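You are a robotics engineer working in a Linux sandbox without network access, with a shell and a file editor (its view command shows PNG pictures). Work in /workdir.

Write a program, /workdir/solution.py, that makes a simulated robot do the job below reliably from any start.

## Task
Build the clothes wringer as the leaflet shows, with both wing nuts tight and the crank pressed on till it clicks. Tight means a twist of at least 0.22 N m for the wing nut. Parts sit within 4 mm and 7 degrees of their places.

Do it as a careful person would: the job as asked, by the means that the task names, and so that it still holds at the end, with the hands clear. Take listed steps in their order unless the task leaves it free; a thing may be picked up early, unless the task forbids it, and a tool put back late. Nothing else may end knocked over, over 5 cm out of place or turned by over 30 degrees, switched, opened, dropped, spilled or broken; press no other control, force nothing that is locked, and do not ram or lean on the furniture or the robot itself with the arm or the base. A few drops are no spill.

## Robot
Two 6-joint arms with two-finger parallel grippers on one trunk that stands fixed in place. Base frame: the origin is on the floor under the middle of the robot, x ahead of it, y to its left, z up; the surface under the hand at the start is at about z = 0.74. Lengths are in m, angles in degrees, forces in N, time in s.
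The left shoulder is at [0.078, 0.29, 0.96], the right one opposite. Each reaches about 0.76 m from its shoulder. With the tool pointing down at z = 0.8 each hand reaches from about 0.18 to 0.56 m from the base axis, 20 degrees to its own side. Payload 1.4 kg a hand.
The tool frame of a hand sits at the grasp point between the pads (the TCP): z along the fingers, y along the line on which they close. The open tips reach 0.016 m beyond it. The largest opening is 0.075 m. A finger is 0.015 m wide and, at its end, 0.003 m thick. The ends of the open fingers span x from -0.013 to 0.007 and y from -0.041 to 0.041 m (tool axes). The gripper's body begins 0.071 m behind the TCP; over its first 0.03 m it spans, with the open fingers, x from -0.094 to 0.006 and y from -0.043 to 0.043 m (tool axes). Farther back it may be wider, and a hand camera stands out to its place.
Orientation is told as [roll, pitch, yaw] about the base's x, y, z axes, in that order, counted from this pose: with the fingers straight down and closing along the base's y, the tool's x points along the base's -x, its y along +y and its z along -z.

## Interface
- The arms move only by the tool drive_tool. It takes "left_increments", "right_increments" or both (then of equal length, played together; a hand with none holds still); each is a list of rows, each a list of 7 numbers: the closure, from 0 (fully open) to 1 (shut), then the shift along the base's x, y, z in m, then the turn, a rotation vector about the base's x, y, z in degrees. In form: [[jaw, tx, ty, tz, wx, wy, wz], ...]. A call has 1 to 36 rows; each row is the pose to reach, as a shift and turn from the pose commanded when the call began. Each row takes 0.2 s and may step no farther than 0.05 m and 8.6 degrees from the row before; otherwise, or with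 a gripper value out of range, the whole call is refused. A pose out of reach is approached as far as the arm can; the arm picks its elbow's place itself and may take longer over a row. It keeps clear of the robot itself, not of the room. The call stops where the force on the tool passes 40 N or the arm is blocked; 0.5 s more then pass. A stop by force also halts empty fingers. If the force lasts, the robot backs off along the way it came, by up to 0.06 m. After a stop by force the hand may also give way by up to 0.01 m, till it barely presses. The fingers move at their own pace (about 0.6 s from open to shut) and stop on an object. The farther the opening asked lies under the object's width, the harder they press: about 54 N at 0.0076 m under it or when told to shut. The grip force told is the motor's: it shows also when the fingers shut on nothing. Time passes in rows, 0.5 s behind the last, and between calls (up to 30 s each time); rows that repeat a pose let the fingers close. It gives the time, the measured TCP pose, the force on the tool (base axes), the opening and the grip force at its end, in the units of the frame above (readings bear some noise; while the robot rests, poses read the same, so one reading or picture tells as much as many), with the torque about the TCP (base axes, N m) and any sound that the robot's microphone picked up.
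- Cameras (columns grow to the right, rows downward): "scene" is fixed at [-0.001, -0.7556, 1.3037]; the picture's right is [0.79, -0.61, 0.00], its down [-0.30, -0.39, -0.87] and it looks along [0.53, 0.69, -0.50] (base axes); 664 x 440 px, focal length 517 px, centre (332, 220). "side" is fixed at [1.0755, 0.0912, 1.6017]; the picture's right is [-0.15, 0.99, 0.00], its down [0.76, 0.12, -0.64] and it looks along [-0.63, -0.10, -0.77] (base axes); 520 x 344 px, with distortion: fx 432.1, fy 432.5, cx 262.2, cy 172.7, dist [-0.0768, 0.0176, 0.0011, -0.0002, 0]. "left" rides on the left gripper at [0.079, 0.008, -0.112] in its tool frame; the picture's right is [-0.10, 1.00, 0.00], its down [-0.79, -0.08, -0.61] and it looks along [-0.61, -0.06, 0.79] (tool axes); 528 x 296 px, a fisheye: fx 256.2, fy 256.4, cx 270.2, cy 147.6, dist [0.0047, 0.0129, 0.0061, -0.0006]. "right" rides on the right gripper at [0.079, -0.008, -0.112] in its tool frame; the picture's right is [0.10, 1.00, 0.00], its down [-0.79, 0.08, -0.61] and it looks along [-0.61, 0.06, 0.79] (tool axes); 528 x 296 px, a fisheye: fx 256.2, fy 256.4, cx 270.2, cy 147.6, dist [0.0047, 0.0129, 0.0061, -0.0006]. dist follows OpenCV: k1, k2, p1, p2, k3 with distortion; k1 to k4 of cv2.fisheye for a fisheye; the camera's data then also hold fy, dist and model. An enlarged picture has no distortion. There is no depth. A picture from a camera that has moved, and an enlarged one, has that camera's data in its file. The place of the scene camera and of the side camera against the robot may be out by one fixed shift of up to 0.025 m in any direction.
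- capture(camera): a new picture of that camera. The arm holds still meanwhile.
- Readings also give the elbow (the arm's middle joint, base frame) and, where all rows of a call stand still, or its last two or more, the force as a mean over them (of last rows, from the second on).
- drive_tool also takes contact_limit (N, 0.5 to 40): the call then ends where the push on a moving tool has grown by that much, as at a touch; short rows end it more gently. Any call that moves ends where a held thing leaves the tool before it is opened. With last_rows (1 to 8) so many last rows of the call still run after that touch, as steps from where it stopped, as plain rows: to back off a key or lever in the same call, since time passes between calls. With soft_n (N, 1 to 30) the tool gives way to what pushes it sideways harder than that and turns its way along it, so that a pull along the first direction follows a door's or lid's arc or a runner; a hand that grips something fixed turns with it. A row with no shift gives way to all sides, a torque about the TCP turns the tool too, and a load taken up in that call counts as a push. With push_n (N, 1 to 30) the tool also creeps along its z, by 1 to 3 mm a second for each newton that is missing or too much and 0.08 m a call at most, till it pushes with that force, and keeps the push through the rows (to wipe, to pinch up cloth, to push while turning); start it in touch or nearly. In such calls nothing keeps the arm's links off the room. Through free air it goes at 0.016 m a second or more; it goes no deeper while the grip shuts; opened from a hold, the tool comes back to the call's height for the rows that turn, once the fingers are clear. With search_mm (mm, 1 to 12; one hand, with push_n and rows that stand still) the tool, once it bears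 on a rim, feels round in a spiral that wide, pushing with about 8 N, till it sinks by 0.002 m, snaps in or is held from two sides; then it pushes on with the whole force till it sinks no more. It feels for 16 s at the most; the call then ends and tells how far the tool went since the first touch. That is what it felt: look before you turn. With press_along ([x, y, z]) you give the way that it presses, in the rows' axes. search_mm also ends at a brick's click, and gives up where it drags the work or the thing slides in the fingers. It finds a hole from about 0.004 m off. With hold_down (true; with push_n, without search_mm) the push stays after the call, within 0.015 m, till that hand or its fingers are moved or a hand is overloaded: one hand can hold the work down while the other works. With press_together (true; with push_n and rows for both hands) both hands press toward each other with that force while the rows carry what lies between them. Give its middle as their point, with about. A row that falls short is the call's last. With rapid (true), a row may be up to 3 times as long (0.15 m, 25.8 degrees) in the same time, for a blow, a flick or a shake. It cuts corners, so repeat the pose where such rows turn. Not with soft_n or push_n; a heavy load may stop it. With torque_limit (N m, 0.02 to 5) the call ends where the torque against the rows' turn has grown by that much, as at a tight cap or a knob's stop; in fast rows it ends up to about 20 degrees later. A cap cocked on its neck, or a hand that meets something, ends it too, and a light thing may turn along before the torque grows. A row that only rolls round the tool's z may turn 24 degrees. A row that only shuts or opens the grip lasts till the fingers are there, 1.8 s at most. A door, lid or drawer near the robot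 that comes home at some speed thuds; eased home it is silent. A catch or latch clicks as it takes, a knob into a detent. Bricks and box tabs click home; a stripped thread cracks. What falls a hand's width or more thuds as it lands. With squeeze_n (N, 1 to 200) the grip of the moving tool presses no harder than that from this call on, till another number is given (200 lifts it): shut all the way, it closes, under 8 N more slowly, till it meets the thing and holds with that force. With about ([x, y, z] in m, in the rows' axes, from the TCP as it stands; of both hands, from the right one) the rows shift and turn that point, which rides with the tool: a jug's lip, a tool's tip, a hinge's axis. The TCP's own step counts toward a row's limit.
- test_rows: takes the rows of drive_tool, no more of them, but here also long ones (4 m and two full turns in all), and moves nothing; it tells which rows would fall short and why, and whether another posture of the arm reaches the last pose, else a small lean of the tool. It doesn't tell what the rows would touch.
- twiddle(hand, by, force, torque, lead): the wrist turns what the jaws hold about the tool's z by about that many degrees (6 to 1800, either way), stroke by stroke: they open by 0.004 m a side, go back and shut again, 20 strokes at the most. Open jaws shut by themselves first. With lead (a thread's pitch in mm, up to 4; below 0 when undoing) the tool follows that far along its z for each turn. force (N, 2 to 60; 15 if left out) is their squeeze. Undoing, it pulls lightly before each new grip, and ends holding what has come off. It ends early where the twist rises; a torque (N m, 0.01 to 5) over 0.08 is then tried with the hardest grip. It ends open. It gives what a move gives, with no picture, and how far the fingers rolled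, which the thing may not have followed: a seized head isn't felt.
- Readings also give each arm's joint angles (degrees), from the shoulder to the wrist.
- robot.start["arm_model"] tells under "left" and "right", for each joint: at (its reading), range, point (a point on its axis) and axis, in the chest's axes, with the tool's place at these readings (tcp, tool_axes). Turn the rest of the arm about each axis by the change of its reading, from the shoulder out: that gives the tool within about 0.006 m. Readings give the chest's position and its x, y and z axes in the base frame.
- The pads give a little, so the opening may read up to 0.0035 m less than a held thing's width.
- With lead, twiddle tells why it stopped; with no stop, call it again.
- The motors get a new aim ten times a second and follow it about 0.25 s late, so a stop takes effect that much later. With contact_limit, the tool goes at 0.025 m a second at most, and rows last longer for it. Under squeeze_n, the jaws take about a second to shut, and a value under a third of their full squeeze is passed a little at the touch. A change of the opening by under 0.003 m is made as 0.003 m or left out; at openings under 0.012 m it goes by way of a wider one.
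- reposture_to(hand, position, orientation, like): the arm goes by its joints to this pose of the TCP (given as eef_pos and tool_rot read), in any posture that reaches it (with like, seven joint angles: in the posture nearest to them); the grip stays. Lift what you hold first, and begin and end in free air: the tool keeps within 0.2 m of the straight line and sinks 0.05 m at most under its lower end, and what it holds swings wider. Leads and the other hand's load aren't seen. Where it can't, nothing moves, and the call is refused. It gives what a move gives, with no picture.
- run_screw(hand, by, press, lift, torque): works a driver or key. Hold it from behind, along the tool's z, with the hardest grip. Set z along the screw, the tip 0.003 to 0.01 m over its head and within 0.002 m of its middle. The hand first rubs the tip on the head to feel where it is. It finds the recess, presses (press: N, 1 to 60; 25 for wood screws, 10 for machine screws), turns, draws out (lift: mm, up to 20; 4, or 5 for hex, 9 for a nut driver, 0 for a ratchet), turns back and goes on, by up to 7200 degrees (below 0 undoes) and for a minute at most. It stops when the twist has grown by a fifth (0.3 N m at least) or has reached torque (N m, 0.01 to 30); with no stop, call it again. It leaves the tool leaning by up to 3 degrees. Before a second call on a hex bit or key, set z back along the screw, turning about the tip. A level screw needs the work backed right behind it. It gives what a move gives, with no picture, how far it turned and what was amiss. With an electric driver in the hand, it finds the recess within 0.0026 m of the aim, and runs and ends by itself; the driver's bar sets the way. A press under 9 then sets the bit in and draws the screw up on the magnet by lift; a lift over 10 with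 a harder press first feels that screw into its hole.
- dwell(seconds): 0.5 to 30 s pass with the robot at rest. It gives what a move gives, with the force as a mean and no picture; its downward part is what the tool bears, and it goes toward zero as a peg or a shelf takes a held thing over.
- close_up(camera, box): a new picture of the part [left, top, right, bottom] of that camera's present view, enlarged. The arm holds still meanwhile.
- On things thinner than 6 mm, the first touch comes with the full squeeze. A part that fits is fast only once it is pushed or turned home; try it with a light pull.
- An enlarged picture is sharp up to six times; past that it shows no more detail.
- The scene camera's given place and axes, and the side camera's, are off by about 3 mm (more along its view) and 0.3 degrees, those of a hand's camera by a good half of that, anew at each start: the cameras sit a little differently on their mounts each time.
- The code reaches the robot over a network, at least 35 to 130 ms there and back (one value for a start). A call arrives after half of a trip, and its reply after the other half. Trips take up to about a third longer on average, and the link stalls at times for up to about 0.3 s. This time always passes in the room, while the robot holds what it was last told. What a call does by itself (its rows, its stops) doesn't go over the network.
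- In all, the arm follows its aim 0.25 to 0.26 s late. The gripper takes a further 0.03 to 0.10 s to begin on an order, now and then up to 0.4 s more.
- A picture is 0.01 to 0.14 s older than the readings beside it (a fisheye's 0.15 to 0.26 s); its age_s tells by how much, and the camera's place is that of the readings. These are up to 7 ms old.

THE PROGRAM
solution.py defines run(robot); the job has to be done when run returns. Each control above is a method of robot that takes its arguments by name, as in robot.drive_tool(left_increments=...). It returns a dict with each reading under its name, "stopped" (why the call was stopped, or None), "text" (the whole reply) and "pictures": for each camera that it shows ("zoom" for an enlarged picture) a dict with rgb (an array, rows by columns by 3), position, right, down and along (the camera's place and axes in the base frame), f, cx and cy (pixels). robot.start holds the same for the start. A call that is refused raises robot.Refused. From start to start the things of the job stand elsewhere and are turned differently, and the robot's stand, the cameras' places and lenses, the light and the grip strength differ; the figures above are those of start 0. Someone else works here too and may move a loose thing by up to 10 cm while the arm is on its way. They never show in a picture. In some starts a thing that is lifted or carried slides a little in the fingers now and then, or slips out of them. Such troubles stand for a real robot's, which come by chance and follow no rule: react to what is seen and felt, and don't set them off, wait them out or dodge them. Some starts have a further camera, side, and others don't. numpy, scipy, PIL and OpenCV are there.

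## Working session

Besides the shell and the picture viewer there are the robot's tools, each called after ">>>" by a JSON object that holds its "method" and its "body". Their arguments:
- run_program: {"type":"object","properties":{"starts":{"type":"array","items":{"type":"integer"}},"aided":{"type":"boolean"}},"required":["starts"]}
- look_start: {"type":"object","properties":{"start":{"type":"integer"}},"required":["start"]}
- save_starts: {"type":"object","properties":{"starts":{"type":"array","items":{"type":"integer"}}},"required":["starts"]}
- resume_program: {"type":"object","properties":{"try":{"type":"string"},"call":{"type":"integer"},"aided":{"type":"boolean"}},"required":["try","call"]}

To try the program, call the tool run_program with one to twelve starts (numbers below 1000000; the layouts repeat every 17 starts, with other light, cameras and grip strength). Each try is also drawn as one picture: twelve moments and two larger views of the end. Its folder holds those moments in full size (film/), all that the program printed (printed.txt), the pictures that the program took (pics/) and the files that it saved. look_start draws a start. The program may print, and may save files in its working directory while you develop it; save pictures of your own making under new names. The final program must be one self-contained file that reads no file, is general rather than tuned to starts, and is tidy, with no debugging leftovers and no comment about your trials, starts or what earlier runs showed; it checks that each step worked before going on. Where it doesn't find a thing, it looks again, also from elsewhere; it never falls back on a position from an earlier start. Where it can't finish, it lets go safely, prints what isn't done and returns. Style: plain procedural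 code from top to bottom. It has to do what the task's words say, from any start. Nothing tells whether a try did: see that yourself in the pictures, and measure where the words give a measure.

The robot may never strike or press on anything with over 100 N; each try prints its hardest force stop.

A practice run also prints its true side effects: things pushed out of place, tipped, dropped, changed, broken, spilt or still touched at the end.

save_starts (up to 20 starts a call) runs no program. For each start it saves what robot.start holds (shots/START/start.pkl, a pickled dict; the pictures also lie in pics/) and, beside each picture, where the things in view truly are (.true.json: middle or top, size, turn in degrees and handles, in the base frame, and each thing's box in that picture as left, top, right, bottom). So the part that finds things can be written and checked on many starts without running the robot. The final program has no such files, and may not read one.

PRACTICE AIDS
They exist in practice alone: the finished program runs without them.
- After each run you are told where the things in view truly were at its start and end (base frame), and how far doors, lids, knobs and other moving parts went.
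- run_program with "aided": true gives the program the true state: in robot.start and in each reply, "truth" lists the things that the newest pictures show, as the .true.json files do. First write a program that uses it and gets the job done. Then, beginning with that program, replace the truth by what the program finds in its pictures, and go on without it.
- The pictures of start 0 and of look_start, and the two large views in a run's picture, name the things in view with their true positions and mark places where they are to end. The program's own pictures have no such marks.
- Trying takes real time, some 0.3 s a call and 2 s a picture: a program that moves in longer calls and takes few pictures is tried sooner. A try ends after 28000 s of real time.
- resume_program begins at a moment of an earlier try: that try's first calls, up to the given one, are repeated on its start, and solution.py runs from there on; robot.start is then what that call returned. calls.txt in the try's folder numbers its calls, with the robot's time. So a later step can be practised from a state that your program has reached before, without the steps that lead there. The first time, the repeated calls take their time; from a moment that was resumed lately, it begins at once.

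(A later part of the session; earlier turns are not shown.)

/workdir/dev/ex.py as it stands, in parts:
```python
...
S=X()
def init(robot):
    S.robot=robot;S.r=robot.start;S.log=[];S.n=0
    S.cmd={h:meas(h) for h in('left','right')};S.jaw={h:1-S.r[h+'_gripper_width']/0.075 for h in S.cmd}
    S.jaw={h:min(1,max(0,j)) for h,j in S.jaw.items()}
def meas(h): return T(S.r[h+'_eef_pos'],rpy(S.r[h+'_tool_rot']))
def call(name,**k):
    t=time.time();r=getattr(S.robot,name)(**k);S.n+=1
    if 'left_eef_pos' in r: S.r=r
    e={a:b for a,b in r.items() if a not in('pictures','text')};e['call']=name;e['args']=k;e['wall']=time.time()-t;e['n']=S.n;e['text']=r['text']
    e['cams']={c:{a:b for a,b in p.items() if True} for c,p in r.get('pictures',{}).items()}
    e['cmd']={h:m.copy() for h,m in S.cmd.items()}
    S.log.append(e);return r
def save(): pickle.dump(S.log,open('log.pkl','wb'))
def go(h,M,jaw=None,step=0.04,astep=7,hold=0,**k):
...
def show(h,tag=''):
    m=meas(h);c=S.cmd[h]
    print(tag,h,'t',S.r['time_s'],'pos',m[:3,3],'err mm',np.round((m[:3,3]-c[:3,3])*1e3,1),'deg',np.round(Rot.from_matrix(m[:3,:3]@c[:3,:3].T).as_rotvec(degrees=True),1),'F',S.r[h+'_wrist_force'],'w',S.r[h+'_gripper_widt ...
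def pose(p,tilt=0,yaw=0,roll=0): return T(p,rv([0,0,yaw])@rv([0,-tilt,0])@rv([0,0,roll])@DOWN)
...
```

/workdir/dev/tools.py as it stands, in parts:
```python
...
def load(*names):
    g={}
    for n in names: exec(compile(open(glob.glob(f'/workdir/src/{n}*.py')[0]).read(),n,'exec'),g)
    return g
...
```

```bash
cd /workdir && cat src/10_geometry.py src/20_models.py src/30_vision.py
```

```text
"""Builds the clothes wringer of the leaflet with both arms.

Every part has a solid model. The models are fitted to the edges in the cameras' pictures, which gives the
poses of the parts and, from the frame, the true poses of the hands. Grips are chosen by reach and clearance.
Lengths are in m (the models' drawings in mm), angles in degrees, poses are 4 x 4 matrices in the base frame.
"""
from types import SimpleNamespace

import cv2
import numpy as np
from scipy.spatial import ConvexHull
from scipy.spatial.transform import Rotation

MM = 0.001
X, Y, Z = np.eye(3)


# ---------------------------------------------------------------- poses

def pose(position=(0, 0, 0), rotation=np.eye(3)):
    matrix = np.eye(4)
    matrix[:3, :3] = rotation
    matrix[:3, 3] = position
    return matrix


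def rot(axis, degrees=1.0):
    return Rotation.from_rotvec(np.radians(degrees) * np.asarray(axis, float)).as_matrix()


def turn(axis, degrees=1.0):
    return pose(rotation=rot(axis, degrees))


def inverse(matrix):
    return pose(-matrix[:3, :3].T @ matrix[:3, 3], matrix[:3, :3].T)


def apply(matrix, points):
    return np.asarray(points) @ matrix[:3, :3].T + matrix[:3, 3]


def unit(vectors):
    return vectors / (np.linalg.norm(vectors, axis=-1, keepdims=True) + 1e-12)


def shifted(matrix, shift):
    return pose(matrix[:3, 3] + shift, matrix[:3, :3])


def difference(target, start):
    """The shift and the rotation vector (degrees) that lead from start to target, in base axes."""
    spin = Rotation.from_matrix(target[:3, :3] @ start[:3, :3].T).as_rotvec(degrees=True)
    return target[:3, 3] - start[:3, 3], spin


def moved(start, shift, spin):
    return pose(start[:3, 3] + shift, rot(spin) @ start[:3, :3])


def gap(first, second):
    shift, spin = difference(first, second)
    return np.linalg.norm(shift), np.linalg.norm(spin)


def blend(start, target, share):
    shift, spin = difference(target, start)
    return moved(start, share * shift, share * spin)


# ---------------------------------------------------------------- solid models

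def prism(outline, low, high, axis=2):
    """Corners of a convex outline drawn out along an axis."""
    return np.array([np.insert(np.array(point, float), axis, end) for point in outline for end in (low, high)])


def block(x, y, z):
    return np.array([(a, b, c) for a in x for b in y for c in z], float)


def lathe(profile, centre=(0, 0), axis=2, sides=20):
    """Corners of a convex turned shape; the profile lists (place along the axis, radius)."""
    angles = np.arange(sides) * 2 * np.pi / sides
    return np.array([np.insert(centre + radius * np.array([np.cos(a), np.sin(a)]), axis, place)
                     for place, radius in profile for a in angles])


def depth_in(planes, points):
    """How far points lie outside a convex solid (negative inside)."""
    return (points @ planes[:, :3].T + planes[:, 3]).max(axis=-1)


def make_model(shapes, spacing=1.5, marks=()):
    """A union of convex shapes with points sampled on its edges. Marks add edges but no matter."""
    hulls = [ConvexHull(shape * MM) for shape in list(shapes) + list(marks)]
    solids = [np.unique(np.round(hull.equations, 6), axis=0) for hull in hulls[:len(shapes)]]
    rows = []
    for index, hull in enumerate(hulls):
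        samples = []
        for face, neighbours in enumerate(hull.neighbors):
            for corner, other in enumerate(neighbours):
                first, second = hull.equations[face, :3], hull.equations[other, :3]
                if other < face or first @ second > 0.9995:
                    continue
                a, b = hull.points[np.delete(hull.simplices[face], corner)]
                length = np.linalg.norm(b - a)
                count = max(1, round(length / (spacing * MM)))
                for share in (np.arange(count) + 0.5) / count:
                    samples.append([*(a + share * (b - a)), *(b - a) / length, *first, *second, length / count])
        samples = np.array(samples)
        points, first, second = samples[:, :3], samples[:, 6:9], samples[:, 9:12]
        sharp = (first * second).sum(1) < 0.85
        covered = np.zeros((3, len(points)), bool)
        for probe, way in enumerate((first + second, first - second, second - first)):
            for planes in solids[:index] + solids[index + 1:] if index < len(solids) else ():
                covered[probe] |= depth_in(planes, points + 0.3 * MM * unit(way)) < 0
        keep = np.where(sharp, covered.sum(0) % 2 == 0, ~covered[0])
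        rows.append(np.column_stack([samples, sharp])[keep])
    rows = np.vstack(rows)
    corners = [hull.points[hull.vertices] for hull in hulls[:len(shapes)]]
    middles = np.array([(c.min(0) + c.max(0)) / 2 for c in corners])
    everything = np.vstack(corners)
    return SimpleNamespace(
        points=rows[:, :3], tangents=rows[:, 3:6], first=rows[:, 6:9], second=rows[:, 9:12],
        lengths=rows[:, 12], sharp=rows[:, 13] > 0, solids=solids, corners=everything, middles=middles,
        radii=np.array([np.linalg.norm(c - m, axis=1).max() for c, m in zip(corners, middles)]),
        centre=(everything.min(0) + everything.max(0)) / 2, size=np.linalg.norm(np.ptp(everything, axis=0)) / 2)


def hidden(model, eye, points):
    """Which of the points the model hides from the eye, all in the model's frame."""
    result = np.zeros(len(points), bool)
    rays = eye - points
    lengths = (rays * rays).sum(1)
    for planes, middle, radius in zip(model.solids, model.middles, model.radii):
        share = np.clip(((middle - points) * rays).sum(1) / lengths, 0, 1)
        near = np.flatnonzero(~result & (((points + share[:, None] * rays - middle) ** 2).sum(1) < radius ** 2))
        if len(near):
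            height = points[near] @ planes[:, :3].T + planes[:, 3] + 0.15 * MM
            slope = rays[near] @ planes[:, :3].T + 1e-12
            crossing = -height / slope
            result[near] = np.where(slope < 0, crossing, 0).max(1).clip(0) < np.where(slope > 0, crossing, 1).min(1)
    return result


# ---------------------------------------------------------------- the parts, drawn in mm

def frame_model():
    """Origin under the middle of the base, x away from the robot, the rollers along y."""
    shapes = [block((-75, 75), (-150, 150), (0, 10))]
    for side in (1, -1):
        cheek = (side * 117.15, side * 134.85)
        shapes.append(prism([(-66, 10), (66, 10), (28.2, 67), (-28.2, 67)], *cheek, axis=1))
        shapes.append(block((side * 52.8, side * 56.2), (-60.5, 60.5), (10, 13.8)))
        shapes.append(block((-29.5, 29.5), (side * 102.8, side * 106.2), (10, 13.8)))
        for way in (1, -1):
            shapes.append(block((way * 14.4, way * 27.1), cheek, (67, 184)))
            shapes.append(prism([(way * 27.1, 65), (way * 27.1, 96), (way * 75.4, 96), (way * 75.4, 89)], *cheek, axis=1))
            shapes.append(lathe([(96, 2.7), (108, 2.7), (111, 1.6)], (way * 56.5, side * 126), sides=14))
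            stud = [(184, 2.9), (205, 2.9), (205.8, 2.3)] if side != way else [(184, 2.95), (193, 2.95), (196, 1.8)]
            shapes.append(lathe(stud, (way * 20.7, side * 126), sides=14))
    return make_model(shapes)


def bearing_model(height, groove_above, groove_below, extra=()):
    """Origin under the middle, the shaft's grooves along y."""
    arc = np.linspace(0, np.pi, 9)
    xs, cuts = np.r_[-12.1, -6.8 * np.cos(arc), 12.1], np.r_[0, 6.8 * np.sin(arc), 0]
    shapes = [prism([(xs[k], z) for k in (n, n + 1) for z in (groove_below * cuts[k], height - groove_above * cuts[k])],
                    -13.5, 13.5, axis=1) for n in range(len(xs) - 1)]
    shapes += [block((a * 12.1, a * 18.9), (b * 9.8, b * 13.5), (0, height)) for a in (1, -1) for b in (1, -1)]
    return make_model(shapes + list(extra), 1.0)


def roller_model(with_crank_end):
    """Origin in the middle, the axis along y, the crank's end at -y."""
    shapes = [lathe([(-110, 19.5), (-107.5, 22), (107.5, 22), (110, 19.5)], axis=1, sides=28),
              lathe([(-152.7 if with_crank_end else -142, 6.1), (142, 6.1)], axis=1)]
    if with_crank_end:
        shapes.append(lathe([(-170, 3.5), (-167.6, 4.65), (-152.7, 4.65)], axis=1))
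    return make_model(shapes)


def plank_model(width, thickness, holes):
    """Origin under the middle, the length along y."""
    marks = [lathe([(thickness - 0.1, 3.7), (thickness, 3.7)], (x, y), sides=16) for x in holes for y in (126, -126)]
    return make_model([block((-width / 2, width / 2), (-140, 140), (0, thickness))], marks=marks)


def pan_model():
    """Origin under the middle, the length along y."""
    ring = np.array([(a * 42 + 8 * np.cos(t), b * 92 + 8 * np.sin(t))
                     for quarter, (a, b) in enumerate(((1, 1), (-1, 1), (-1, -1), (1, -1)))
                     for t in (quarter + np.linspace(0, 1, 5)) * np.pi / 2])
    inner = ring * (49.2 / 50, 99.2 / 100)
    walls = [prism([ring[k - 1], ring[k], inner[k], inner[k - 1]], 1, 22) for k in range(len(ring))]
    return make_model(walls + [prism(ring, 0, 1)], 2.5)


def spring_model():
    """Origin under the middle, the axis along z."""
    coil = lathe([(0, 7.7), (1, 8.3), (30, 8.3), (31, 7.7)], sides=24)
    return make_model([coil], 1.0, [lathe([(end, 5.8), (end + 0.1, 5.8)]) for end in (-0.1, 31)])


def nut_model():
    """Origin under the hub, the axis along z, the wings along x."""
    wing = [(6.4, 2.3), (17.5, 9.2), (17.8, 12), (17.7, 19), (15.5, 20.9), (11.2, 20.5), (5.9, 9.8)]
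    shapes = [prism([(way * x, z) for x, z in wing], -2, 2, axis=1) for way in (1, -1)]
    return make_model(shapes + [lathe([(0, 7.8), (11, 7.8)], sides=24)], 0.7, [lathe([(-0.05, 3.3), (11.05, 3.3)], sides=16)])


def crank_model():
    """Origin at the bottom of the socket, which opens toward +y; the arm hangs along -z."""
    plate = np.vstack([lathe([(-5.6, 10.5), (0, 10.5)], (0, z), axis=1) for z in (0, -55.5)])
    hub = lathe([(0, 10.5), (18.6, 10.5)], axis=1)
    handle = lathe([(-5.6, 6.3), (-17.3, 11.1), (-51.6, 11.1), (-61, 9.3)], (0, -55.5), axis=1)
    return make_model([plate, hub, handle], 1.0, [lathe([(18.5, 5.2), (18.6, 5.2)], axis=1)])


FRAME = frame_model()
MODELS = {
    'drip pan': pan_model(),
    'bottom bearing': bearing_model(20, 1, 0),
    'tall bearing': bearing_model(45, 1, 1),
    'pinned bearing': bearing_model(18, 0, 1, [lathe([(18, 5), (28.8, 5), (32, 3.6)])]),
    'grey roller': roller_model(True),
    'cream roller': roller_model(False),
    'spring': spring_model(),
    'bridge': plank_model(56, 12, (20.7, -20.7)),
    'feed board': plank_model(46, 10, (0,)),
    'wing nut': nut_model(),
    'crank': crank_model(),
}


# ---------------------------------------------------------------- fitting models to pictures

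def make_view(picture):
    axes = np.column_stack([picture['right'], picture['down'], picture['along']])
    tones = cv2.GaussianBlur(np.log(picture['rgb'].astype(np.float32) + 25), (0, 0), 0.7)
    return SimpleNamespace(rgb=picture['rgb'], tones=tones, f=picture['f'], cx=picture['cx'], cy=picture['cy'],
                           pose=pose(picture['position'], Rotation.from_matrix(axes).as_matrix()),
                           screens=[], responses={})


def project(view, points):
    local = apply(inverse(view.pose), points)
    return local[..., :2] / np.maximum(local[..., 2:], 0.01) * view.f + (view.cx - 0.5, view.cy - 0.5)


def in_picture(view, pixels, border=4):
    return ((pixels > border) & (pixels < np.array(view.rgb.shape[1::-1]) - 1 - border)).all(-1)


def visible_edges(view, model, place, screens=(), most=500):
    """Indices of the model's edge samples that the view shows."""
    eye = apply(inverse(place), view.pose[:3, 3])
    rays = unit(eye - model.points)
    first, second = (rays * model.first).sum(1), (rays * model.second).sum(1)
    shown = np.where(model.sharp, np.maximum(first, second) > 0, first * second < 0)
    shown &= np.abs((rays * model.tangents).sum(1)) < 0.97
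    index = np.flatnonzero(shown & in_picture(view, project(view, apply(place, model.points))))
    index = index[::len(index) // (2 * most) + 1]
    index = index[~hidden(model, eye, model.points[index])]
    for other, other_place in list(screens) + view.screens:
        back = inverse(other_place)
        index = index[~hidden(other, apply(back, view.pose[:3, 3]), apply(back @ place, model.points[index]))]
    return index


def edge_pixels(view, points, tangents):
    """Where edge samples lie in the picture, and the edges' normals there."""
    pixels = project(view, points)
    ways = unit(project(view, points + 0.1 * MM * tangents) - pixels)
    return pixels, ways[..., ::-1] * (1, -1)


def edge_candidates(view, pixels, normals, reach):
    """The edges that cross each sample's normal: their offsets in pixels and their strengths from 0 to 1."""
    across = np.arange(-reach - 2, reach + 3)[None, :, None, None] * normals[:, None, None]
    along = np.arange(-4, 5, 2)[None, None, :, None] * (normals[:, ::-1] * (1, -1))[:, None, None]
    grid = (pixels[:, None, None] + across + along).astype(np.float32).reshape(len(pixels), -1, 2)
    strips = cv2.remap(view.tones, grid, None, cv2.INTER_LINEAR, borderMode=cv2.BORDER_REPLICATE)
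    strips = strips.reshape(len(pixels), -1, 5, 3)
    steps = strips[:, 2:] - strips[:, :-2]
    mean = steps.mean(2)
    slope = np.sqrt((mean ** 2).mean(2))
    scatter = np.sqrt(((steps - mean[:, :, None]) ** 2).mean((2, 3)))
    before, here, after = slope[:, :-2], slope[:, 1:-1], slope[:, 2:]
    offsets = np.arange(-reach, reach + 1) + ((after - before) / (4 * here - 2 * before - 2 * after + 1e-9)).clip(-1, 1)
    strengths = here ** 2 / (here ** 2 + 0.035 ** 2 + 2 * scatter[:, 1:-1] ** 2)
    return offsets, strengths * ((here >= before) & (here > after))


def refine(views, bodies, pivot, slack, reaches=(12, 5, 3), screens=()):
    """Moves rigidly joined bodies, a list of (model, pose), until their edges meet the pictures' edges.

    The slack is the 6 x 6 spread of the shift of the pivot and of the turn about it (radians) that is
    believed possible. Returns the motion, the share of the edges that were met and the spread that is left.
    """
    belief = np.linalg.inv(slack)
    total, information, met, seen = np.zeros(6), belief, 0.0, 0.0
    motion = np.eye(4)
    for reach in reaches:
        slopes, offsets, strengths, weights = [], [], [], []
        placed = [(model, motion @ place) for model, place in bodies]
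        for view in views:
            for number, (model, place) in enumerate(placed):
                index = visible_edges(view, model, place, list(screens) + placed[:number] + placed[number + 1:])
                if len(index) < 3:
                    continue
                points = apply(place, model.points[index])
                pixels, normals = edge_pixels(view, points, model.tangents[index] @ place[:3, :3].T)
                local = apply(inverse(view.pose), points)
                pull = np.column_stack([normals, -(normals * local[:, :2]).sum(1) / local[:, 2]])
                pull = pull * view.f / local[:, 2:] @ view.pose[:3, :3].T
                slopes.append(np.hstack([pull, np.cross(points - pivot - total[:3], pull)]))
                found = edge_candidates(view, pixels, normals, reach)
                offsets.append(found[0])
                strengths.append(found[1])
                weights.append((model.lengths[index] * view.f / local[:, 2] / 8).clip(0, 1))
        if not slopes:
            return SimpleNamespace(motion=motion, score=0.0, count=0.0, spread=slack)
        slopes, offsets, strengths, weights = map(np.concatenate, (slopes, offsets, strengths, weights))
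        step = np.zeros(6)
        for width in np.geomspace(max(reach / 2, 1.2), max(reach / 6, 1.0), 7):
            misses = offsets - (slopes @ step)[:, None]
            likely = strengths * np.exp(-0.5 * (misses / width) ** 2)
            trust = weights * likely.sum(1) / (likely.sum(1) + 0.25) / (2 * width) ** 2
            miss = (likely * misses).sum(1) / (likely.sum(1) + 1e-9)
            information = slopes.T * trust @ slopes + belief
            step += np.linalg.solve(information, slopes.T @ (trust * miss) - belief @ (total + step))
        misses = offsets - (slopes @ step)[:, None]
        met, seen = weights @ (strengths * np.exp(-0.5 * (misses / 1.5) ** 2)).max(1), weights.sum()
        motion = moved(pose(pivot + total[:3]), step[:3], np.degrees(step[3:])) @ pose(-pivot - total[:3]) @ motion
        total += step
    return SimpleNamespace(motion=motion, score=met / seen, count=seen, spread=np.linalg.inv(information))


def spread_of(shift, degrees, axes=np.eye(3)):
    """A 6 x 6 spread from the uncertainties along and about three axes."""
    result = np.zeros((6, 6))
    result[:3, :3] = axes * (np.ones(3) * shift) ** 2 @ axes.T
    result[3:, 3:] = axes * np.radians(np.ones(3) * degrees) ** 2 @ axes.T
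    return result


def responses(view, shrink):
    """Maps of how clear an edge is near each pixel, for eight directions, on a smaller picture."""
    if shrink not in view.responses:
        small = cv2.resize(view.tones, None, fx=1 / shrink, fy=1 / shrink, interpolation=cv2.INTER_AREA)
        dx, dy = cv2.Sobel(small, cv2.CV_32F, 1, 0) / 4, cv2.Sobel(small, cv2.CV_32F, 0, 1) / 4
        xx, xy, yy = (dx * dx).mean(2), (dx * dy).mean(2), (dy * dy).mean(2)
        power = xx + yy
        clear = power / (power + 0.06 ** 2 + 0.7 * cv2.GaussianBlur(power, (0, 0), 2.5))
        maps = []
        for angle in np.arange(8) * np.pi / 8:
            c, s = np.cos(angle), np.sin(angle)
            agree = (c * c * xx + 2 * c * s * xy + s * s * yy) / (power + 1e-9)
            layer = cv2.dilate((clear * agree ** 4).astype(np.float32), np.ones((2, 2)))
            maps.append(cv2.GaussianBlur(layer, (0, 0), 0.8))
        view.responses[shrink] = np.array(maps)
    return view.responses[shrink]


def slide_scores(view, points, tangents, reach, shrink):
    """How well edge samples fit for each shift across the picture of up to reach small pixels."""
    pixels, normals = edge_pixels(view, points, tangents)
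    maps = responses(view, shrink)
    ways = np.round(np.arctan2(normals[:, 1], normals[:, 0]) * 8 / np.pi).astype(int) % 8
    cells = np.round((pixels + 0.5) / shrink).astype(int)
    steps = np.arange(-reach, reach + 1)
    rows = (cells[:, 1, None] + steps).clip(0, maps.shape[1] - 1)
    columns = (cells[:, 0, None] + steps).clip(0, maps.shape[2] - 1)
    return maps[ways[:, None, None], rows[:, :, None], columns[:, None, :]].mean(0)


def best_shifts(scores, count):
    """The highest separate peaks of a map of slide_scores, as (score, shift in small pixels)."""
    rows, columns = np.nonzero(scores >= cv2.dilate(scores, np.ones((5, 5))))
    order = np.argsort(-scores[rows, columns])[:count]
    return [(scores[rows[k], columns[k]], np.array([columns[k], rows[k]]) - len(scores) // 2) for k in order]


def sideways(view, point, pixels):
    """The shift, square to the view, that moves a point by so many pixels."""
    return view.pose[:3, :2] @ pixels * apply(inverse(view.pose), point)[2] / view.f


def register(view, bodies, pivot, slack, reach, rolls=(0,), screens=(), tries=3):
    """Like refine for one view, where the bodies may lie up to reach (m) aside and be rolled about the view."""
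    sight = pivot - view.pose[:3, 3]
    pixels = reach * view.f / max(0.05, sight @ view.pose[:3, 2])
    shrink = int(np.clip(pixels / 20, 2, 4))
    points, tangents = [], []
    for number, (model, place) in enumerate(bodies):
        index = visible_edges(view, model, place, list(screens) + bodies[:number] + bodies[number + 1:])
        points.append(apply(place, model.points[index]))
        tangents.append(model.tangents[index] @ place[:3, :3].T)
    points, tangents = np.vstack(points), np.vstack(tangents)
    if len(points) < 10:
        return SimpleNamespace(motion=np.eye(4), score=0.0, count=0.0, spread=slack)
    thin = slice(None, None, len(points) // 250 + 1)
    guesses = []
    for roll in rolls:
        spin = pose(pivot) @ turn(unit(sight), roll) @ pose(-pivot)
        scores = slide_scores(view, apply(spin, points[thin]), tangents[thin] @ spin[:3, :3].T,
                              int(pixels / shrink) + 1, shrink)
        guesses += [(score, shifted(spin, sideways(view, pivot, shift * shrink)))
                    for score, shift in best_shifts(scores, tries)]
    fits = []
    for _, guess in sorted(guesses, key=lambda entry: -entry[0])[:tries]:
        fit = refine([view], [(model, guess @ place) for model, place in bodies], apply(guess, pivot), slack,
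                     (4 * shrink, 6, 3), screens)
        fit.motion = fit.motion @ guess
        fits.append(fit)
    return max(fits, key=lambda fit: fit.score)
```

```bash
cd /workdir && cat dev/kin.py dev/ex.py dev/tools.py dev/sheet.py dev/arm_fit.py dev/e3.py; ls start0 start0/pics runs/002_start0 runs/002_start0/pics | head -80
```

```text
import numpy as np
from scipy.spatial.transform import Rotation as Rot
DOWN=np.diag([-1.,1.,-1.])
def rpy(r): return Rot.from_euler('xyz',r,degrees=True).as_matrix()@DOWN
def T(p=(0,0,0),R=np.eye(3)):
    M=np.eye(4);M[:3,:3]=R;M[:3,3]=p;return M
def rv(v): return Rot.from_rotvec(np.radians(v)).as_matrix()
LIM=np.array([[-148,173],[-88,118],[2,175],[-88,88],[2,178],[-118,118.]])
def ik(hand,M):
    s=1 if hand=='left' else -1
    R=M[:3,:3];P=M[:3,3]-0.044*R[:,0]-0.1665*R[:,2]-np.array([0.06,0.3*s,0.96])
    az=np.arctan2(P[1],P[0]);u=np.array([np.cos(az),np.sin(az),0]);n=np.array([-u[1],u[0],0])
    z=R[:,2];lat=np.arcsin(np.clip(z@n,-1,1));pit=np.arctan2(z@u,z[2])
    pit=pit%(2*np.pi)
    w=np.array([P@u-0.02-0.0738*np.sin(pit),P[2]-0.0738*np.cos(pit)])
    a,b=0.264,0.2524;d=np.linalg.norm(w)
    c=(d*d-a*a-b*b)/(2*a*b)
    if abs(c)>1: return None
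    e=np.arccos(c);q2=np.arctan2(w[0],w[1])-np.arctan2(b*np.sin(e),a+b*np.cos(e))
    q3=e+np.radians(13.76);q4=pit-q2-q3
    a6=-np.cos(pit)*u+np.sin(pit)*np.array([0,0,1.])
    x0=-a6;y0=np.cross(z,x0)
    roll=np.arctan2(R[:,0]@y0,R[:,0]@x0)
    return np.degrees([-s*az,q2,q3,q4,np.pi/2+s*lat,-s*roll])
def margin(hand,M):
    q=ik(hand,M)
    if q is None: return -99
    m=np.minimum(q-LIM[:,0],LIM[:,1]-q);m[2]=q[2]-13.76-10
    return m.min()
if __name__=='__main__':
    print(ik('left',T([0.2992, 0.1458, 0.9904],rpy([-0.5,0,-0.3]))))
    print(ik('right',T([0.3093, -0.1246, 0.99],rpy([0.5,-0.1,0.2]))))
    for fx,fy in [(0.455,0.01),(0.455,.11),(.505,-.09),(.555,.01),(.555,.11),(.605,.06)]:
        for name,dx,dy,z in [('postR',0.02,-.125,.96),('postL',0.0,.125,.96),('seatR',0,-.125,.83),('mid top',0,0,.97),('mid low',0,0,.84),('farboard',.055,0,.86)]:
            out=[]
            for h in ('left','right'):
                ok=[t for t in range(-20,91,5) if margin(h,T([fx+dx,fy+dy,z],rpy([0,-t,0])))>2]
                out.append(f'{h} {ok[0] if ok else None}..{ok[-1] if ok else None}')
            print(fx,fy,name,out)
import pickle, time, sys, os
class X: pass
S=X()
def init(robot):
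    S.robot=robot;S.r=robot.start;S.log=[];S.n=0
    S.cmd={h:meas(h) for h in('left','right')};S.jaw={h:1-S.r[h+'_gripper_width']/0.075 for h in S.cmd}
    S.jaw={h:min(1,max(0,j)) for h,j in S.jaw.items()}
def meas(h): return T(S.r[h+'_eef_pos'],rpy(S.r[h+'_tool_rot']))
def call(name,**k):
    t=time.time();r=getattr(S.robot,name)(**k);S.n+=1
    if 'left_eef_pos' in r: S.r=r
    e={a:b for a,b in r.items() if a not in('pictures','text')};e['call']=name;e['args']=k;e['wall']=time.time()-t;e['n']=S.n;e['text']=r['text']
    e['cams']={c:{a:b for a,b in p.items() if True} for c,p in r.get('pictures',{}).items()}
    e['cmd']={h:m.copy() for h,m in S.cmd.items()}
    S.log.append(e);return r
def save(): pickle.dump(S.log,open('log.pkl','wb'))
def go(h,M,jaw=None,step=0.04,astep=7,hold=0,**k):
    A=S.cmd[h]
    if jaw is None: jaw=S.jaw[h]
    d=M[:3,3]-A[:3,3];w=Rot.from_matrix(M[:3,:3]@A[:3,:3].T).as_rotvec(degrees=True)
    n=int(max(1,np.ceil(np.linalg.norm(d)/step),np.ceil(np.linalg.norm(w)/astep)))
    rows=[[jaw,*(d*i/n),*(w*i/n)] for i in list(range(1,n+1))+[n]*hold]
    S.cmd[h]=M.copy();S.jaw[h]=jaw
    r=call('drive_tool',**{h+'_increments':[[float(x) for x in q] for q in rows]},**k)
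    if r['stopped']: print('STOP',r['stopped']);S.cmd[h]=meas(h)
    return r
def show(h,tag=''):
    m=meas(h);c=S.cmd[h]
    print(tag,h,'t',S.r['time_s'],'pos',m[:3,3],'err mm',np.round((m[:3,3]-c[:3,3])*1e3,1),'deg',np.round(Rot.from_matrix(m[:3,:3]@c[:3,:3].T).as_rotvec(degrees=True),1),'F',S.r[h+'_wrist_force'],'w',S.r[h+'_gripper_width'])
def pose(p,tilt=0,yaw=0,roll=0): return T(p,rv([0,0,yaw])@rv([0,-tilt,0])@rv([0,0,roll])@DOWN)
def lookpose(target,dist,tilt,yaw,up=14):
    R=pose((0,0,0),tilt,yaw)[:3,:3];a=np.radians(37.6-up)
    d=R@np.array([-np.sin(a),0,np.cos(a)]);cam=np.array(target)-dist*d
    return T(cam-R@np.array([0.079,0,-0.112]),R)
def proj(c,P):
    v=np.array(P)-c['position'];x,y,z=v@c['right'],v@c['down'],v@c['along']
    if c.get('model')=='fisheye':
        r=np.hypot(x,y);th=np.arctan2(r,z);k=c['dist'];td=th*(1+k[0]*th**2+k[1]*th**4+k[2]*th**6+k[3]*th**8)
        return c['cx']+c['f']*td*x/r,c['cy']+c['fy']*td*y/r
    return c['cx']+c['f']*x/z,c['cy']+c['f']*y/z
def camnow(h):
    c=dict(S.robot.start['pictures'][h]);M0=T(S.robot.start[h+'_eef_pos'],rpy(S.robot.start[h+'_tool_rot']));D=meas(h)@np.linalg.inv(M0)
    c['position']=D[:3,:3]@c['position']+D[:3,3]
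    for k in('right','down','along'): c[k]=D[:3,:3]@c[k]
    return c
def zoom(h,P,rad):
    c=camnow(h) if h in S.cmd else S.robot.start['pictures'][h]
    v=np.array(P)-c['position'];H,W=c['rgb'].shape[:2]
    pts=np.array([proj(c,np.array(P)+rad*(a*c['right']+b*c['down'])) for a,b in((1,0),(-1,0),(0,1),(0,-1))])
    b=[int(max(0,pts[:,0].min())),int(max(0,pts[:,1].min())),int(min(W,pts[:,0].max())),int(min(H,pts[:,1].max()))]
    try: return call('close_up',camera=h,box=b)
    except S.robot.Refused as e: print('refused',b,e)
sys.stdout=open('out.txt','w',buffering=1)
import sys,os,json,glob,pickle,time
def load(*names):
    g={}
    for n in names: exec(compile(open(glob.glob(f'/workdir/src/{n}*.py')[0]).read(),n,'exec'),g)
    return g
import numpy as np,cv2
def pic(run,n):
    f=glob.glob('/workdir/runs/%03d_*/pics/%03d_*.png'%(run,n))[0]
    d=json.load(open(f[:-3]+'json'));d['rgb']=cv2.imread(f)[:,:,::-1].copy();return d
def overlay(G,view,bodies,scale=1.5,screens=(),cols=((0,255,255),(255,0,255),(0,0,255),(255,255,0)),text=''):
    im=cv2.resize(view.rgb[:,:,::-1],None,fx=scale,fy=scale,interpolation=cv2.INTER_CUBIC)
    for k,(m,p) in enumerate(bodies):
        i=G['visible_edges'](view,m,p,list(screens)+[b for j,b in enumerate(bodies) if j!=k],most=3000)
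        px=(G['project'](view,G['apply'](p,m.points[i]))+.5)*scale-.5
        for u,v in px: cv2.circle(im,(int(u*16),int(v*16)),12,cols[k%len(cols)],-1,cv2.LINE_AA,4)
    cv2.putText(im,text,(3,14),0,.5,(0,255,0),1)
    return im
def tile(ims,n,out='/workdir/v/s.png'):
    H=max(i.shape[0] for i in ims);W=max(i.shape[1] for i in ims)
    ims=[cv2.copyMakeBorder(i,0,H-i.shape[0],0,W-i.shape[1],0) for i in ims]
    while len(ims)%n: ims.append(np.zeros_like(ims[0]))
    cv2.imwrite(out,np.vstack([np.hstack(ims[i:i+n]) for i in range(0,len(ims),n)]))
import sys,cv2,numpy as np,glob,os
def sheet(files,out,n=3,scale=1.0):
    ims=[]
    for f in files:
        im=cv2.imread(f)
        if scale!=1: im=cv2.resize(im,None,fx=scale,fy=scale,interpolation=cv2.INTER_AREA if scale<1 else cv2.INTER_CUBIC)
        cv2.putText(im,os.path.basename(f)[:-4],(3,12),0,.42,(0,255,255),1);ims.append(im)
    H=max(i.shape[0] for i in ims);W=max(i.shape[1] for i in ims)
    ims=[cv2.copyMakeBorder(i,0,H-i.shape[0],0,W-i.shape[1],0) for i in ims]
    while len(ims)%n: ims.append(np.zeros_like(ims[0]))
    cv2.imwrite(out,np.vstack([np.hstack(ims[i:i+n]) for i in range(0,len(ims),n)]))
if __name__=='__main__':
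    d=sys.argv[1]
    if d=='last': d=sorted(glob.glob('/workdir/runs/*'))[-1]
    elif d.isdigit(): d=glob.glob('/workdir/runs/%03d_*'%int(d))[0]
    n=int(sys.argv[2]);sc=float(sys.argv[3]);fs=[]
    for a in sys.argv[4:]:
        if '-' in a:
            lo,hi=map(int,a.split('-'))
            for i in range(lo,hi+1): fs+=sorted(glob.glob(f'{d}/pics/{i:03d}_*.png'))
        elif a.isdigit(): fs+=sorted(glob.glob(f'{d}/pics/{int(a):03d}_*.png'))
        else: fs+=sorted(glob.glob(f'{d}/{a}'))
    sheet(fs,'/workdir/v/s.png',n,sc)
from tools import *
G=load('10');globals().update(G)
np.set_printoptions(suppress=True,linewidth=200,precision=2)
out=pickle.load(open('armerr.pkl','rb'))
am=pickle.load(open('/workdir/shots/0/start.pkl','rb'))['arm_model']
def frames(h,q):
    a=am[h];M=pose((0,0,.96));Fs=[M];ax=[];pt=[]
    for k,j in enumerate((0,1,3,4,5,6)):
        p=np.array(a['point'][j]);w=unit(np.array(a['axis'][j]));ax.append(M[:3,:3]@w);pt.append(apply(M,p))
        M=M@pose(p)@turn(w,q[k]-a['at'][j])@pose(-p);Fs.append(M)
    return Fs,np.array(ax),np.array(pt),M@pose(a['tcp'],np.array(a['tool_axes']).T)
def tw(w,p,at): return np.r_[np.cross(w,at-p),w]
def feats(h,d,kinds):
    Fs,ax,pt,tool=frames(h,d['q']);at=tool[:3,3];C=[];P=[];from kin import ik
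    com=[(pt[1]+pt[2])/2,(pt[2]+pt[3])/2,pt[5]];ms=[1.4,1.0,1.2]
    tau=[sum(m*np.cross(c-pt[j],-9.8*Z)@ax[j] for k,(m,c) in enumerate(zip(ms,com)) if k+1>=min(j,3)) for j in range(6)]
    dq=ik(h,d['cmd'])-d['q']
    for j in range(6):
        t=tw(ax[j],pt[j],at)
        if 'off' in kinds: C.append(t);P.append(np.radians(2))
        if 'sag' in kinds: C.append(t*tau[j]);P.append(np.radians(.2 if j<3 else .5))
        if 'gs' in kinds: C.append(t*np.tanh(tau[j]/.1));P.append(np.radians(.3))
        if 'back' in kinds: C.append(t*np.clip(dq[j]/.3,-1,1));P.append(np.radians(.3))
    for k in range(7):
        if f'L{k}' in kinds:
            p=at if k>=5 else pt[k]
            for e in Fs[k][:3,:3].T: C+=[np.r_[e,0,0,0],tw(e,p,at)];P+=[.003,np.radians(2 if k>=4 else .5)]
    return np.array(C).T,np.array(P)
def meas(d):
    E=d['true']@inverse(d['read']);s,r=difference(E@d['tool'],d['tool']);at=d['tool'][:3,3]
    return np.r_[s,np.radians(r)]
for kinds in(['off'],['off','L6'],['L5'],['L5','L6'],['L4','L6'],['off','L5','L6'],['off','L0','L5','L6'],['off','L5','L6','sag'],['off','L5','L6','sag','gs'],['off','L5','L6','sag','back'],['off','sag']+[f'L{k}' for k in range(7)],['off','sag','back','gs']+[f'L{k}' for k in range(7)]):
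    res=[]
    for st in out:
        for h in out[st]:
            D=[d for d in out[st][h] if d['score']>.62];A=[feats(h,d,kinds) for d in D];y=[meas(d) for d in D];W=np.diag(1/np.r_[[.001]*3,[.003]*3]**2);R=[]
            for i in range(len(D)):
                H=np.diag(1/A[0][1]**2)+sum(a[0].T@W@a[0] for k,a in enumerate(A) if k!=i);x=np.linalg.solve(H,sum(a[0].T@W@b for k,(a,b) in enumerate(zip(A,y)) if k!=i));R.append(y[i]-A[i][0]@x)
            R=np.array(R);res.append([np.sqrt((R[:,:3]**2).sum(1).mean())*1e3,np.degrees(np.sqrt((R[:,3:]**2).sum(1).mean()))])
    print(kinds,np.array(res).ravel())
for st in out:
    for h in out[st]:
        y=np.array([meas(d) for d in out[st][h] if d['score']>.62]);print(st,h,len(y),'mean',y.mean(0)*np.r_[[1e3]*3,[57.3]*3],'sd',y.std(0)*np.r_[[1e3]*3,[57.3]*3])
def run(robot):
    init(robot);rng=np.random.default_rng(1)
    F=np.array(robot.start['truth'][0]['centre'])-[0,0,.103]
    for h,s in(('left',1),('right',-1)): go(h,pose([0.28,0.3*s,1.05],10))
    for h,s in(('left',1),('right',-1)):
        for j in(0,.35,.64,.85,1,0):
            go(h,S.cmd[h],jaw=j,hold=3);call('close_up',camera=h,box=[130,60,400,290]);S.log[-1]['tag']='finger'
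    for yaw,tilt in((10,0),(100,0)):
        go('right',pose([0.36,-0.17,1.0],tilt,yaw-10),hold=1)
        for d,t,y in((.30,60,-80),(.3,50,-100)):
            M=lookpose([.38,-.17,1.05],d,t,y,20)
            if margin('left',M)>0: go('left',M,hold=1);zoom('left',[.38,-.17,1.05],.13);S.log[-1]['tag']='other'
    go('left',pose([0.28,0.3,1.05],10));go('right',pose([0.28,-0.3,1.05],10))
    for h,s in(('left',1),('right',-1)):
        n=0
        while n<22:
            M=pose(F+[rng.uniform(-.25,-.02),s*rng.uniform(-.05,.3),rng.uniform(.25,.32)],rng.uniform(0,70),-s*rng.uniform(-30,70),rng.uniform(-80,80)*(n%2))
            if margin(h,M)<5 or min(margin(h,T((M[:3,3]*a+S.cmd[h][:3,3]*(1-a)),rv(Rot.from_matrix(M[:3,:3]@S.cmd[h][:3,:3].T).as_rotvec(degrees=True)*a)@S.cmd[h][:3,:3])) for a in(.25,.5,.75))<0: continue
            cam=M[:3,:3]@[.079,0,-.112]+M[:3,3];v=M[:3,:3].T@(F+[0,0,.08]-cam);a=np.degrees(np.arctan2(-v[0],v[2]));b=np.degrees(np.arcsin(v[1]/np.linalg.norm(v)))
            if not(5<a<32 and abs(b)<25) or cam[2]<.97: continue
            go(h,M,hold=2);zoom(h,F+[0,0,.08],.15);S.log[-1]['tag']='frame';n+=1
        go(h,pose(F+[-.12,s*.125,.25],45),hold=2)
        for ax in range(3):
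            for d in [1]*8+[-1]*12+[1]*4:
                M=S.cmd[h].copy();M[ax,3]+=d*.001;go(h,M);S.log[-1]['tag']='step'
            if h=='right': break
        go(h,pose([0.28,0.3*s,1.05],10))
    save()
runs/002_start0:
calls.txt
film
film.png
pics
printed.txt
solution.py

runs/002_start0/pics:
000_left.json
000_left.png
000_right.json
000_right.png
000_scene.json
000_scene.png
000_side.json
000_side.png
001_zoom.json
001_zoom.png
002_zoom.json
002_zoom.png
003_zoom.json
003_zoom.png
004_zoom.json
004_zoom.png
005_zoom.json
005_zoom.png
006_zoom.json
006_zoom.png
007_zoom.json
007_zoom.png
008_zoom.json
008_zoom.png
009_zoom.json
009_zoom.png
010_zoom.json
010_zoom.png
011_zoom.json
011_zoom.png
012_zoom.json
012_zoom.png
013_zoom.json
013_zoom.png
014_zoom.json
014_zoom.png

start0:
pics

start0/pics:
000_left.json
000_left.png
000_right.json
000_right.png
000_scene.json
000_scene.png
000_side.json
000_side.png
```

View /workdir/start0/pics/000_scene.png

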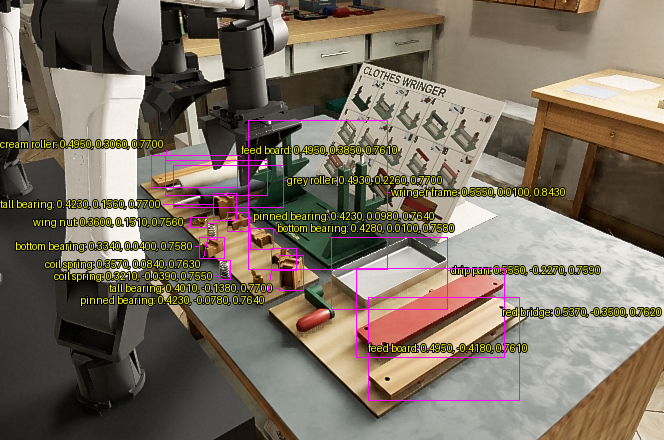

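View /workdir/start0/pics/000_side.png

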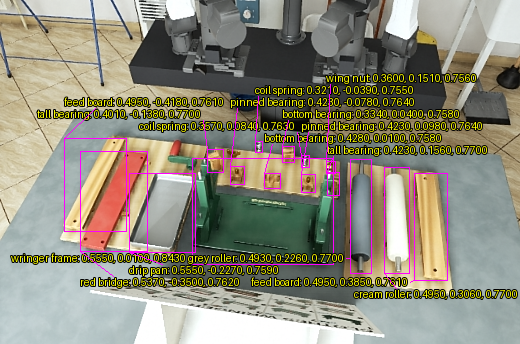

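```bash
cd /workdir && python3 dev/sheet.py 2 4 0.45 1-14 && cp v/s.png v/a.png && cat runs/002_start0/solution.py | head -40; python3 - <<'E'
import json,glob
for f in sorted(glob.glob('/workdir/shots/0/*'))+sorted(glob.glob('/workdir/shots/0/pics/*')): print(f)
E
```

```text
import pickle
def run(robot):
    print({k:v for k,v in robot.start.items() if k!='pictures'})
    r = robot.close_up(camera="scene", box=[320,55,510,245])
    print(r['text'])
    print({k:(v if k!='rgb' else v.shape) for k,v in r['pictures']['zoom'].items()})
    for b in ([340,55,440,135],[400,70,510,150],[330,110,430,190],[390,120,500,200],[330,160,480,240],[230,110,400,280],[180,180,320,300],[260,230,530,420],[140,140,290,220]):
        r = robot.close_up(camera="scene", box=b)
    for b in ([180,150,345,275],[190,135,345,200],[60,130,200,260],[340,155,460,290]):
        r = robot.close_up(camera="side", box=b)
/workdir/shots/0/pics
/workdir/shots/0/start.pkl
/workdir/shots/0/pics/000_left.json
/workdir/shots/0/pics/000_left.png
/workdir/shots/0/pics/000_left.true.json
/workdir/shots/0/pics/000_right.json
/workdir/shots/0/pics/000_right.png
/workdir/shots/0/pics/000_right.true.json
/workdir/shots/0/pics/000_scene.json
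/workdir/shots/0/pics/000_scene.png
/workdir/shots/0/pics/000_scene.true.json
/workdir/shots/0/pics/000_side.json
/workdir/shots/0/pics/000_side.png
/workdir/shots/0/pics/000_side.true.json
```

View /workdir/v/a.png

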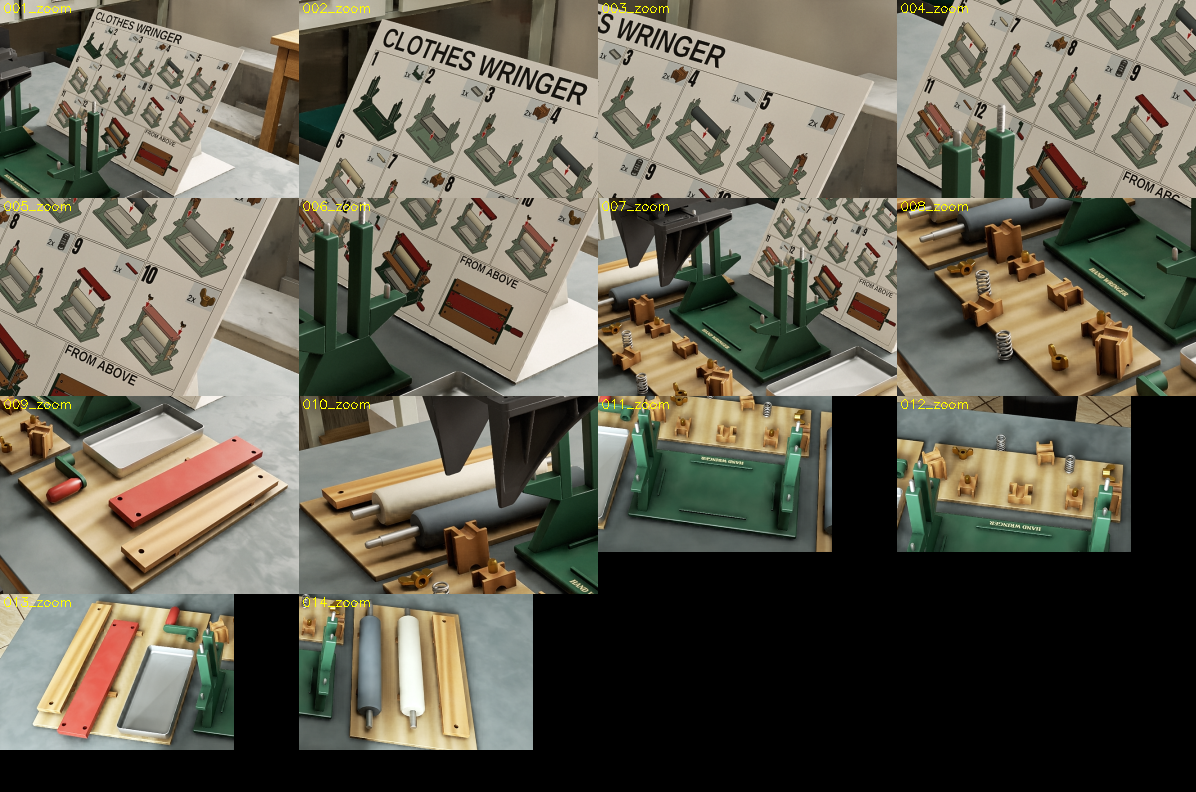

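```bash
cd /workdir && python3 - <<'E'
import json,glob,pickle
for s in range(17):
    T={}
    for f in glob.glob(f'shots/{s}/pics/*.true.json'):
        d=json.load(open(f))
        d=d if isinstance(d,list) else d.get('things',d)
        for t in d: T[(t['name'],tuple(t['centre']))]=t
    print(s,[(k[1]) for k in T if 'frame' in k[0]],[ (k[1],T[k].get('tilt')) for k in T if 'nut' in k[0] or 'bridge' in k[0]])
print(T[[k for k in T if 'frame' in k[0]][0]])
E
cat dev/kin_.py | head -5; head -c 600 solution.py
```

```text
0 [(0.555, 0.01, 0.843)] [((0.537, -0.35, 0.762), 0), ((0.36, 0.151, 0.756), 90)]
1 [(0.555, -0.04, 0.843)] [((0.497, -0.386, 0.762), 0), ((0.323, 0.066, 0.748), 89)]
2 [(0.605, 0.06, 0.843)] [((0.545, -0.285, 0.762), 0), ((0.421, 0.163, 0.756), 90)]
3 [(0.555, 0.01, 0.843)] [((0.493, -0.34, 0.762), 0), ((0.333, 0.139, 0.756), 84)]
4 [(0.555, -0.09, 0.843)] [((0.495, -0.435, 0.762), 0), ((0.354, 0.02, 0.758), 0)]
5 [(0.455, 0.01, 0.843)] [((0.395, -0.335, 0.762), 0), ((0.251, 0.147, 0.755), 90)]
6 [(0.505, -0.09, 0.843)] [((0.445, -0.435, 0.762), 0), ((0.28, 0.05, 0.756), 90)]
7 [(0.605, -0.04, 0.843)] [((0.545, -0.385, 0.762), 0), ((0.416, 0.105, 0.756), 90)]
8 [(0.555, 0.11, 0.843)] [((0.495, -0.241, 0.762), 0), ((0.323, 0.221, 0.748), 89)]
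9 [(0.455, -0.04, 0.843)] [((0.368, -0.377, 0.762), 0), ((0.255, 0.108, 0.756), 90)]
10 [(0.505, 0.06, 0.843)] [((0.445, -0.285, 0.762), 0), ((0.314, 0.172, 0.758), 0)]
11 [(0.555, -0.09, 0.843)] [((0.495, -0.435, 0.762), 0), ((0.354, 0.02, 0.758), 0)]
12 [(0.505, -0.04, 0.843)] [((0.445, -0.385, 0.762), 0), ((0.328, 0.091, 0.756), 90)]
13 [(0.505, -0.04, 0.843)] [((0.445, -0.385, 0.762), 0), ((0.315, 0.09, 0.755), 90)]
14 [(0.455, 0.11, 0.843)] [((0.395, -0.235, 0.762), 0), ((0.274, 0.256, 0.756), 90)]
15 [(0.505, -0.09, 0.843)] [((0.445, -0.435, 0.762), 0), ((0.304, 0.02, 0.758), 0)]
16 [(0.555, 0.11, 0.843)] [((0.493, -0.235, 0.762), 0), ((0.354, 0.22, 0.758), 0)]
{'name': 'wringer frame', 'centre': [0.555, 0.11, 0.843], 'size': [0.3, 0.15, 0.206], 'yaw': -90.0, 'tilt': 0, 'foot_top_z': [0.74, 0.946], 'box': [97, 131, 280, 279]}
import numpy as np
from scipy.spatial.transform import Rotation as Rot
DOWN=np.diag([-1.,1.,-1.])
def rpy(r): return Rot.from_euler('xyz',r,degrees=True).as_matrix()@DOWN
def T(p=(0,0,0),R=np.eye(3)):
import numpy as np
from scipy.spatial.transform import Rotation as Rot
DOWN=np.diag([-1.,1.,-1.])
def rpy(r): return Rot.from_euler('xyz',r,degrees=True).as_matrix()@DOWN
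def T(p=(0,0,0),R=np.eye(3)):
    M=np.eye(4);M[:3,:3]=R;M[:3,3]=p;return M
def rv(v): return Rot.from_rotvec(np.radians(v)).as_matrix()
LIM=np.array([[-148,173],[-88,118],[2,175],[-88,88],[2,178],[-118,118.]])
def ik(hand,M):
    s=1 if hand=='left' else -1
    R=M[:3,:3];P=M[:3,3]-0.044*R[:,0]-0.1665*R[:,2]-np.array([0.06,0.3*s,0.96])
    az=np.arctan2(P[1],P[0]);u=np.array([np.cos(az),np.sin(az),0]);n=np.array([-u[1],u[0],
```

```bash
cd /workdir && cat > dev/e4.py <<'E'
def both(d,jaw,n=None,w=(0,0,0),**k):
    d=np.array(d,float);n=n or int(max(1,np.ceil(np.linalg.norm(d)/.01)))
    rows=[[jaw,*(d*i/n),0,0,0] for i in list(range(1,n+1))+[n,n,n]]
    rows=[[float(x) for x in q] for q in rows]
    r=call('drive_tool',left_increments=rows,right_increments=rows,**k)
    for h in S.cmd:
        S.cmd[h][:3,3]+=d;S.jaw[h]=jaw
        if r['stopped']: print('STOP',r['stopped']);S.cmd[h]=meas(h)
        show(h,str(d))
def fr():
    r=call('capture',camera='scene')
    print([(t['name'],t['centre'],t['yaw'],t['tilt']) for t in r['truth'] if 'frame' in t['name']])
def run(robot):
    init(robot)
    F=np.array(robot.start['truth'][0]['centre'])-[0,0,.103]
    for h,s in(('left',1),('right',-1)): go(h,pose([0.26,0.3*s,1.05],10))
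    for h,s in(('left',1),('right',-1)):
        go(h,pose(F+[-.09,s*.126,.21],45));go(h,pose(F+[-.022,s*.126,.16],45),step=.02,hold=2);show(h)
    both([0,0,0],1);fr()
    both([-.02,0,0],1);fr()
    both([0,0,.04],1);fr()
    both([0,0,.06],1);fr()
    both([-.05,0,0],1);fr()
    both([0,0,-.06],1);fr()
    both([0,0,0],0);fr()
    both([-.07,0,.1],0);fr()
    save()
E
cat dev/kin_.py dev/ex.py dev/e4.py > solution.py
```

```text
(no output)
```

>>> {"method": "run_program", "body": {"starts": [14], "aided": true}}

```text
start 14: the program ran to its end; ended at 29 s after 22 calls; force stops 0; side effects: none; picture: runs/006_start14/film.png
truly, at the start (base frame, m): wringer frame middle [0.455, 0.11, 0.843], turned -90.0 degrees; drip pan middle [0.455, -0.127, 0.759], turned 0.0 degrees; bottom bearing middle [0.335, 0.124, 0.758], turned -33.0 degrees; tall bearing middle [0.323, 0.256, 0.77], turned -90.0 degrees; pinned bearing middle [0.323, 0.198, 0.764], turned -90.0 degrees; coil spring middle [0.22, 0.187, 0.755], turned -111.0 degrees; feed board middle [0.395, 0.485, 0.761], turned 0.0 degrees; bottom bearing middle [0.257, 0.147, 0.758], turned -178.0 degrees; tall bearing middle [0.323, -0.036, 0.77], turned -90.0 degrees; pinned bearing middle [0.331, 0.048, 0.764], turned 117.0 degrees; coil spring middle [0.247, 0.098, 0.763], turned 131.0 degrees; feed board middle [0.395, -0.318, 0.761], turned 0.0 degrees; grey roller middle [0.393, 0.326, 0.77], turned -90.0 degrees; cream roller middle [0.395, 0.406, 0.77], turned -90.0 degrees; red bridge middle [0.395, -0.235, 0.762], turned 0.0 degrees; wing nut middle [0.274, 0.256, 0.756], turned 110.0 degrees
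truly, at the end (base frame, m): wringer frame middle [0.374, 0.127, 0.859], turned -96.0 degrees; drip pan middle [0.455, -0.127, 0.759], turned 0.0 degrees; bottom bearing middle [0.293, 0.121, 0.758], turned 0.0 degrees; tall bearing middle [0.265, 0.298, 0.762], turned -85.0 degrees; pinned bearing middle [0.287, 0.199, 0.764], turned -90.0 degrees; coil spring middle [0.204, 0.187, 0.755], turned -111.0 degrees; feed board middle [0.395, 0.485, 0.761], turned 0.0 degrees; bottom bearing middle [0.241, 0.147, 0.758], turned -178.0 degrees; tall bearing middle [0.271, -0.058, 0.767], turned -11.0 degrees; pinned bearing middle [0.285, 0.052, 0.764], turned 106.0 degrees; coil spring middle [0.232, 0.098, 0.763], turned 131.0 degrees; feed board middle [0.395, -0.318, 0.761], turned 0.0 degrees; grey roller middle [0.393, 0.326, 0.77], turned -90.0 degrees; cream roller middle [0.395, 0.406, 0.77], turned -90.0 degrees; red bridge middle [0.395, -0.235, 0.762], turned 0.0 degrees; wing nut middle [0.238, 0.259, 0.755], turned 143.0 degrees
```

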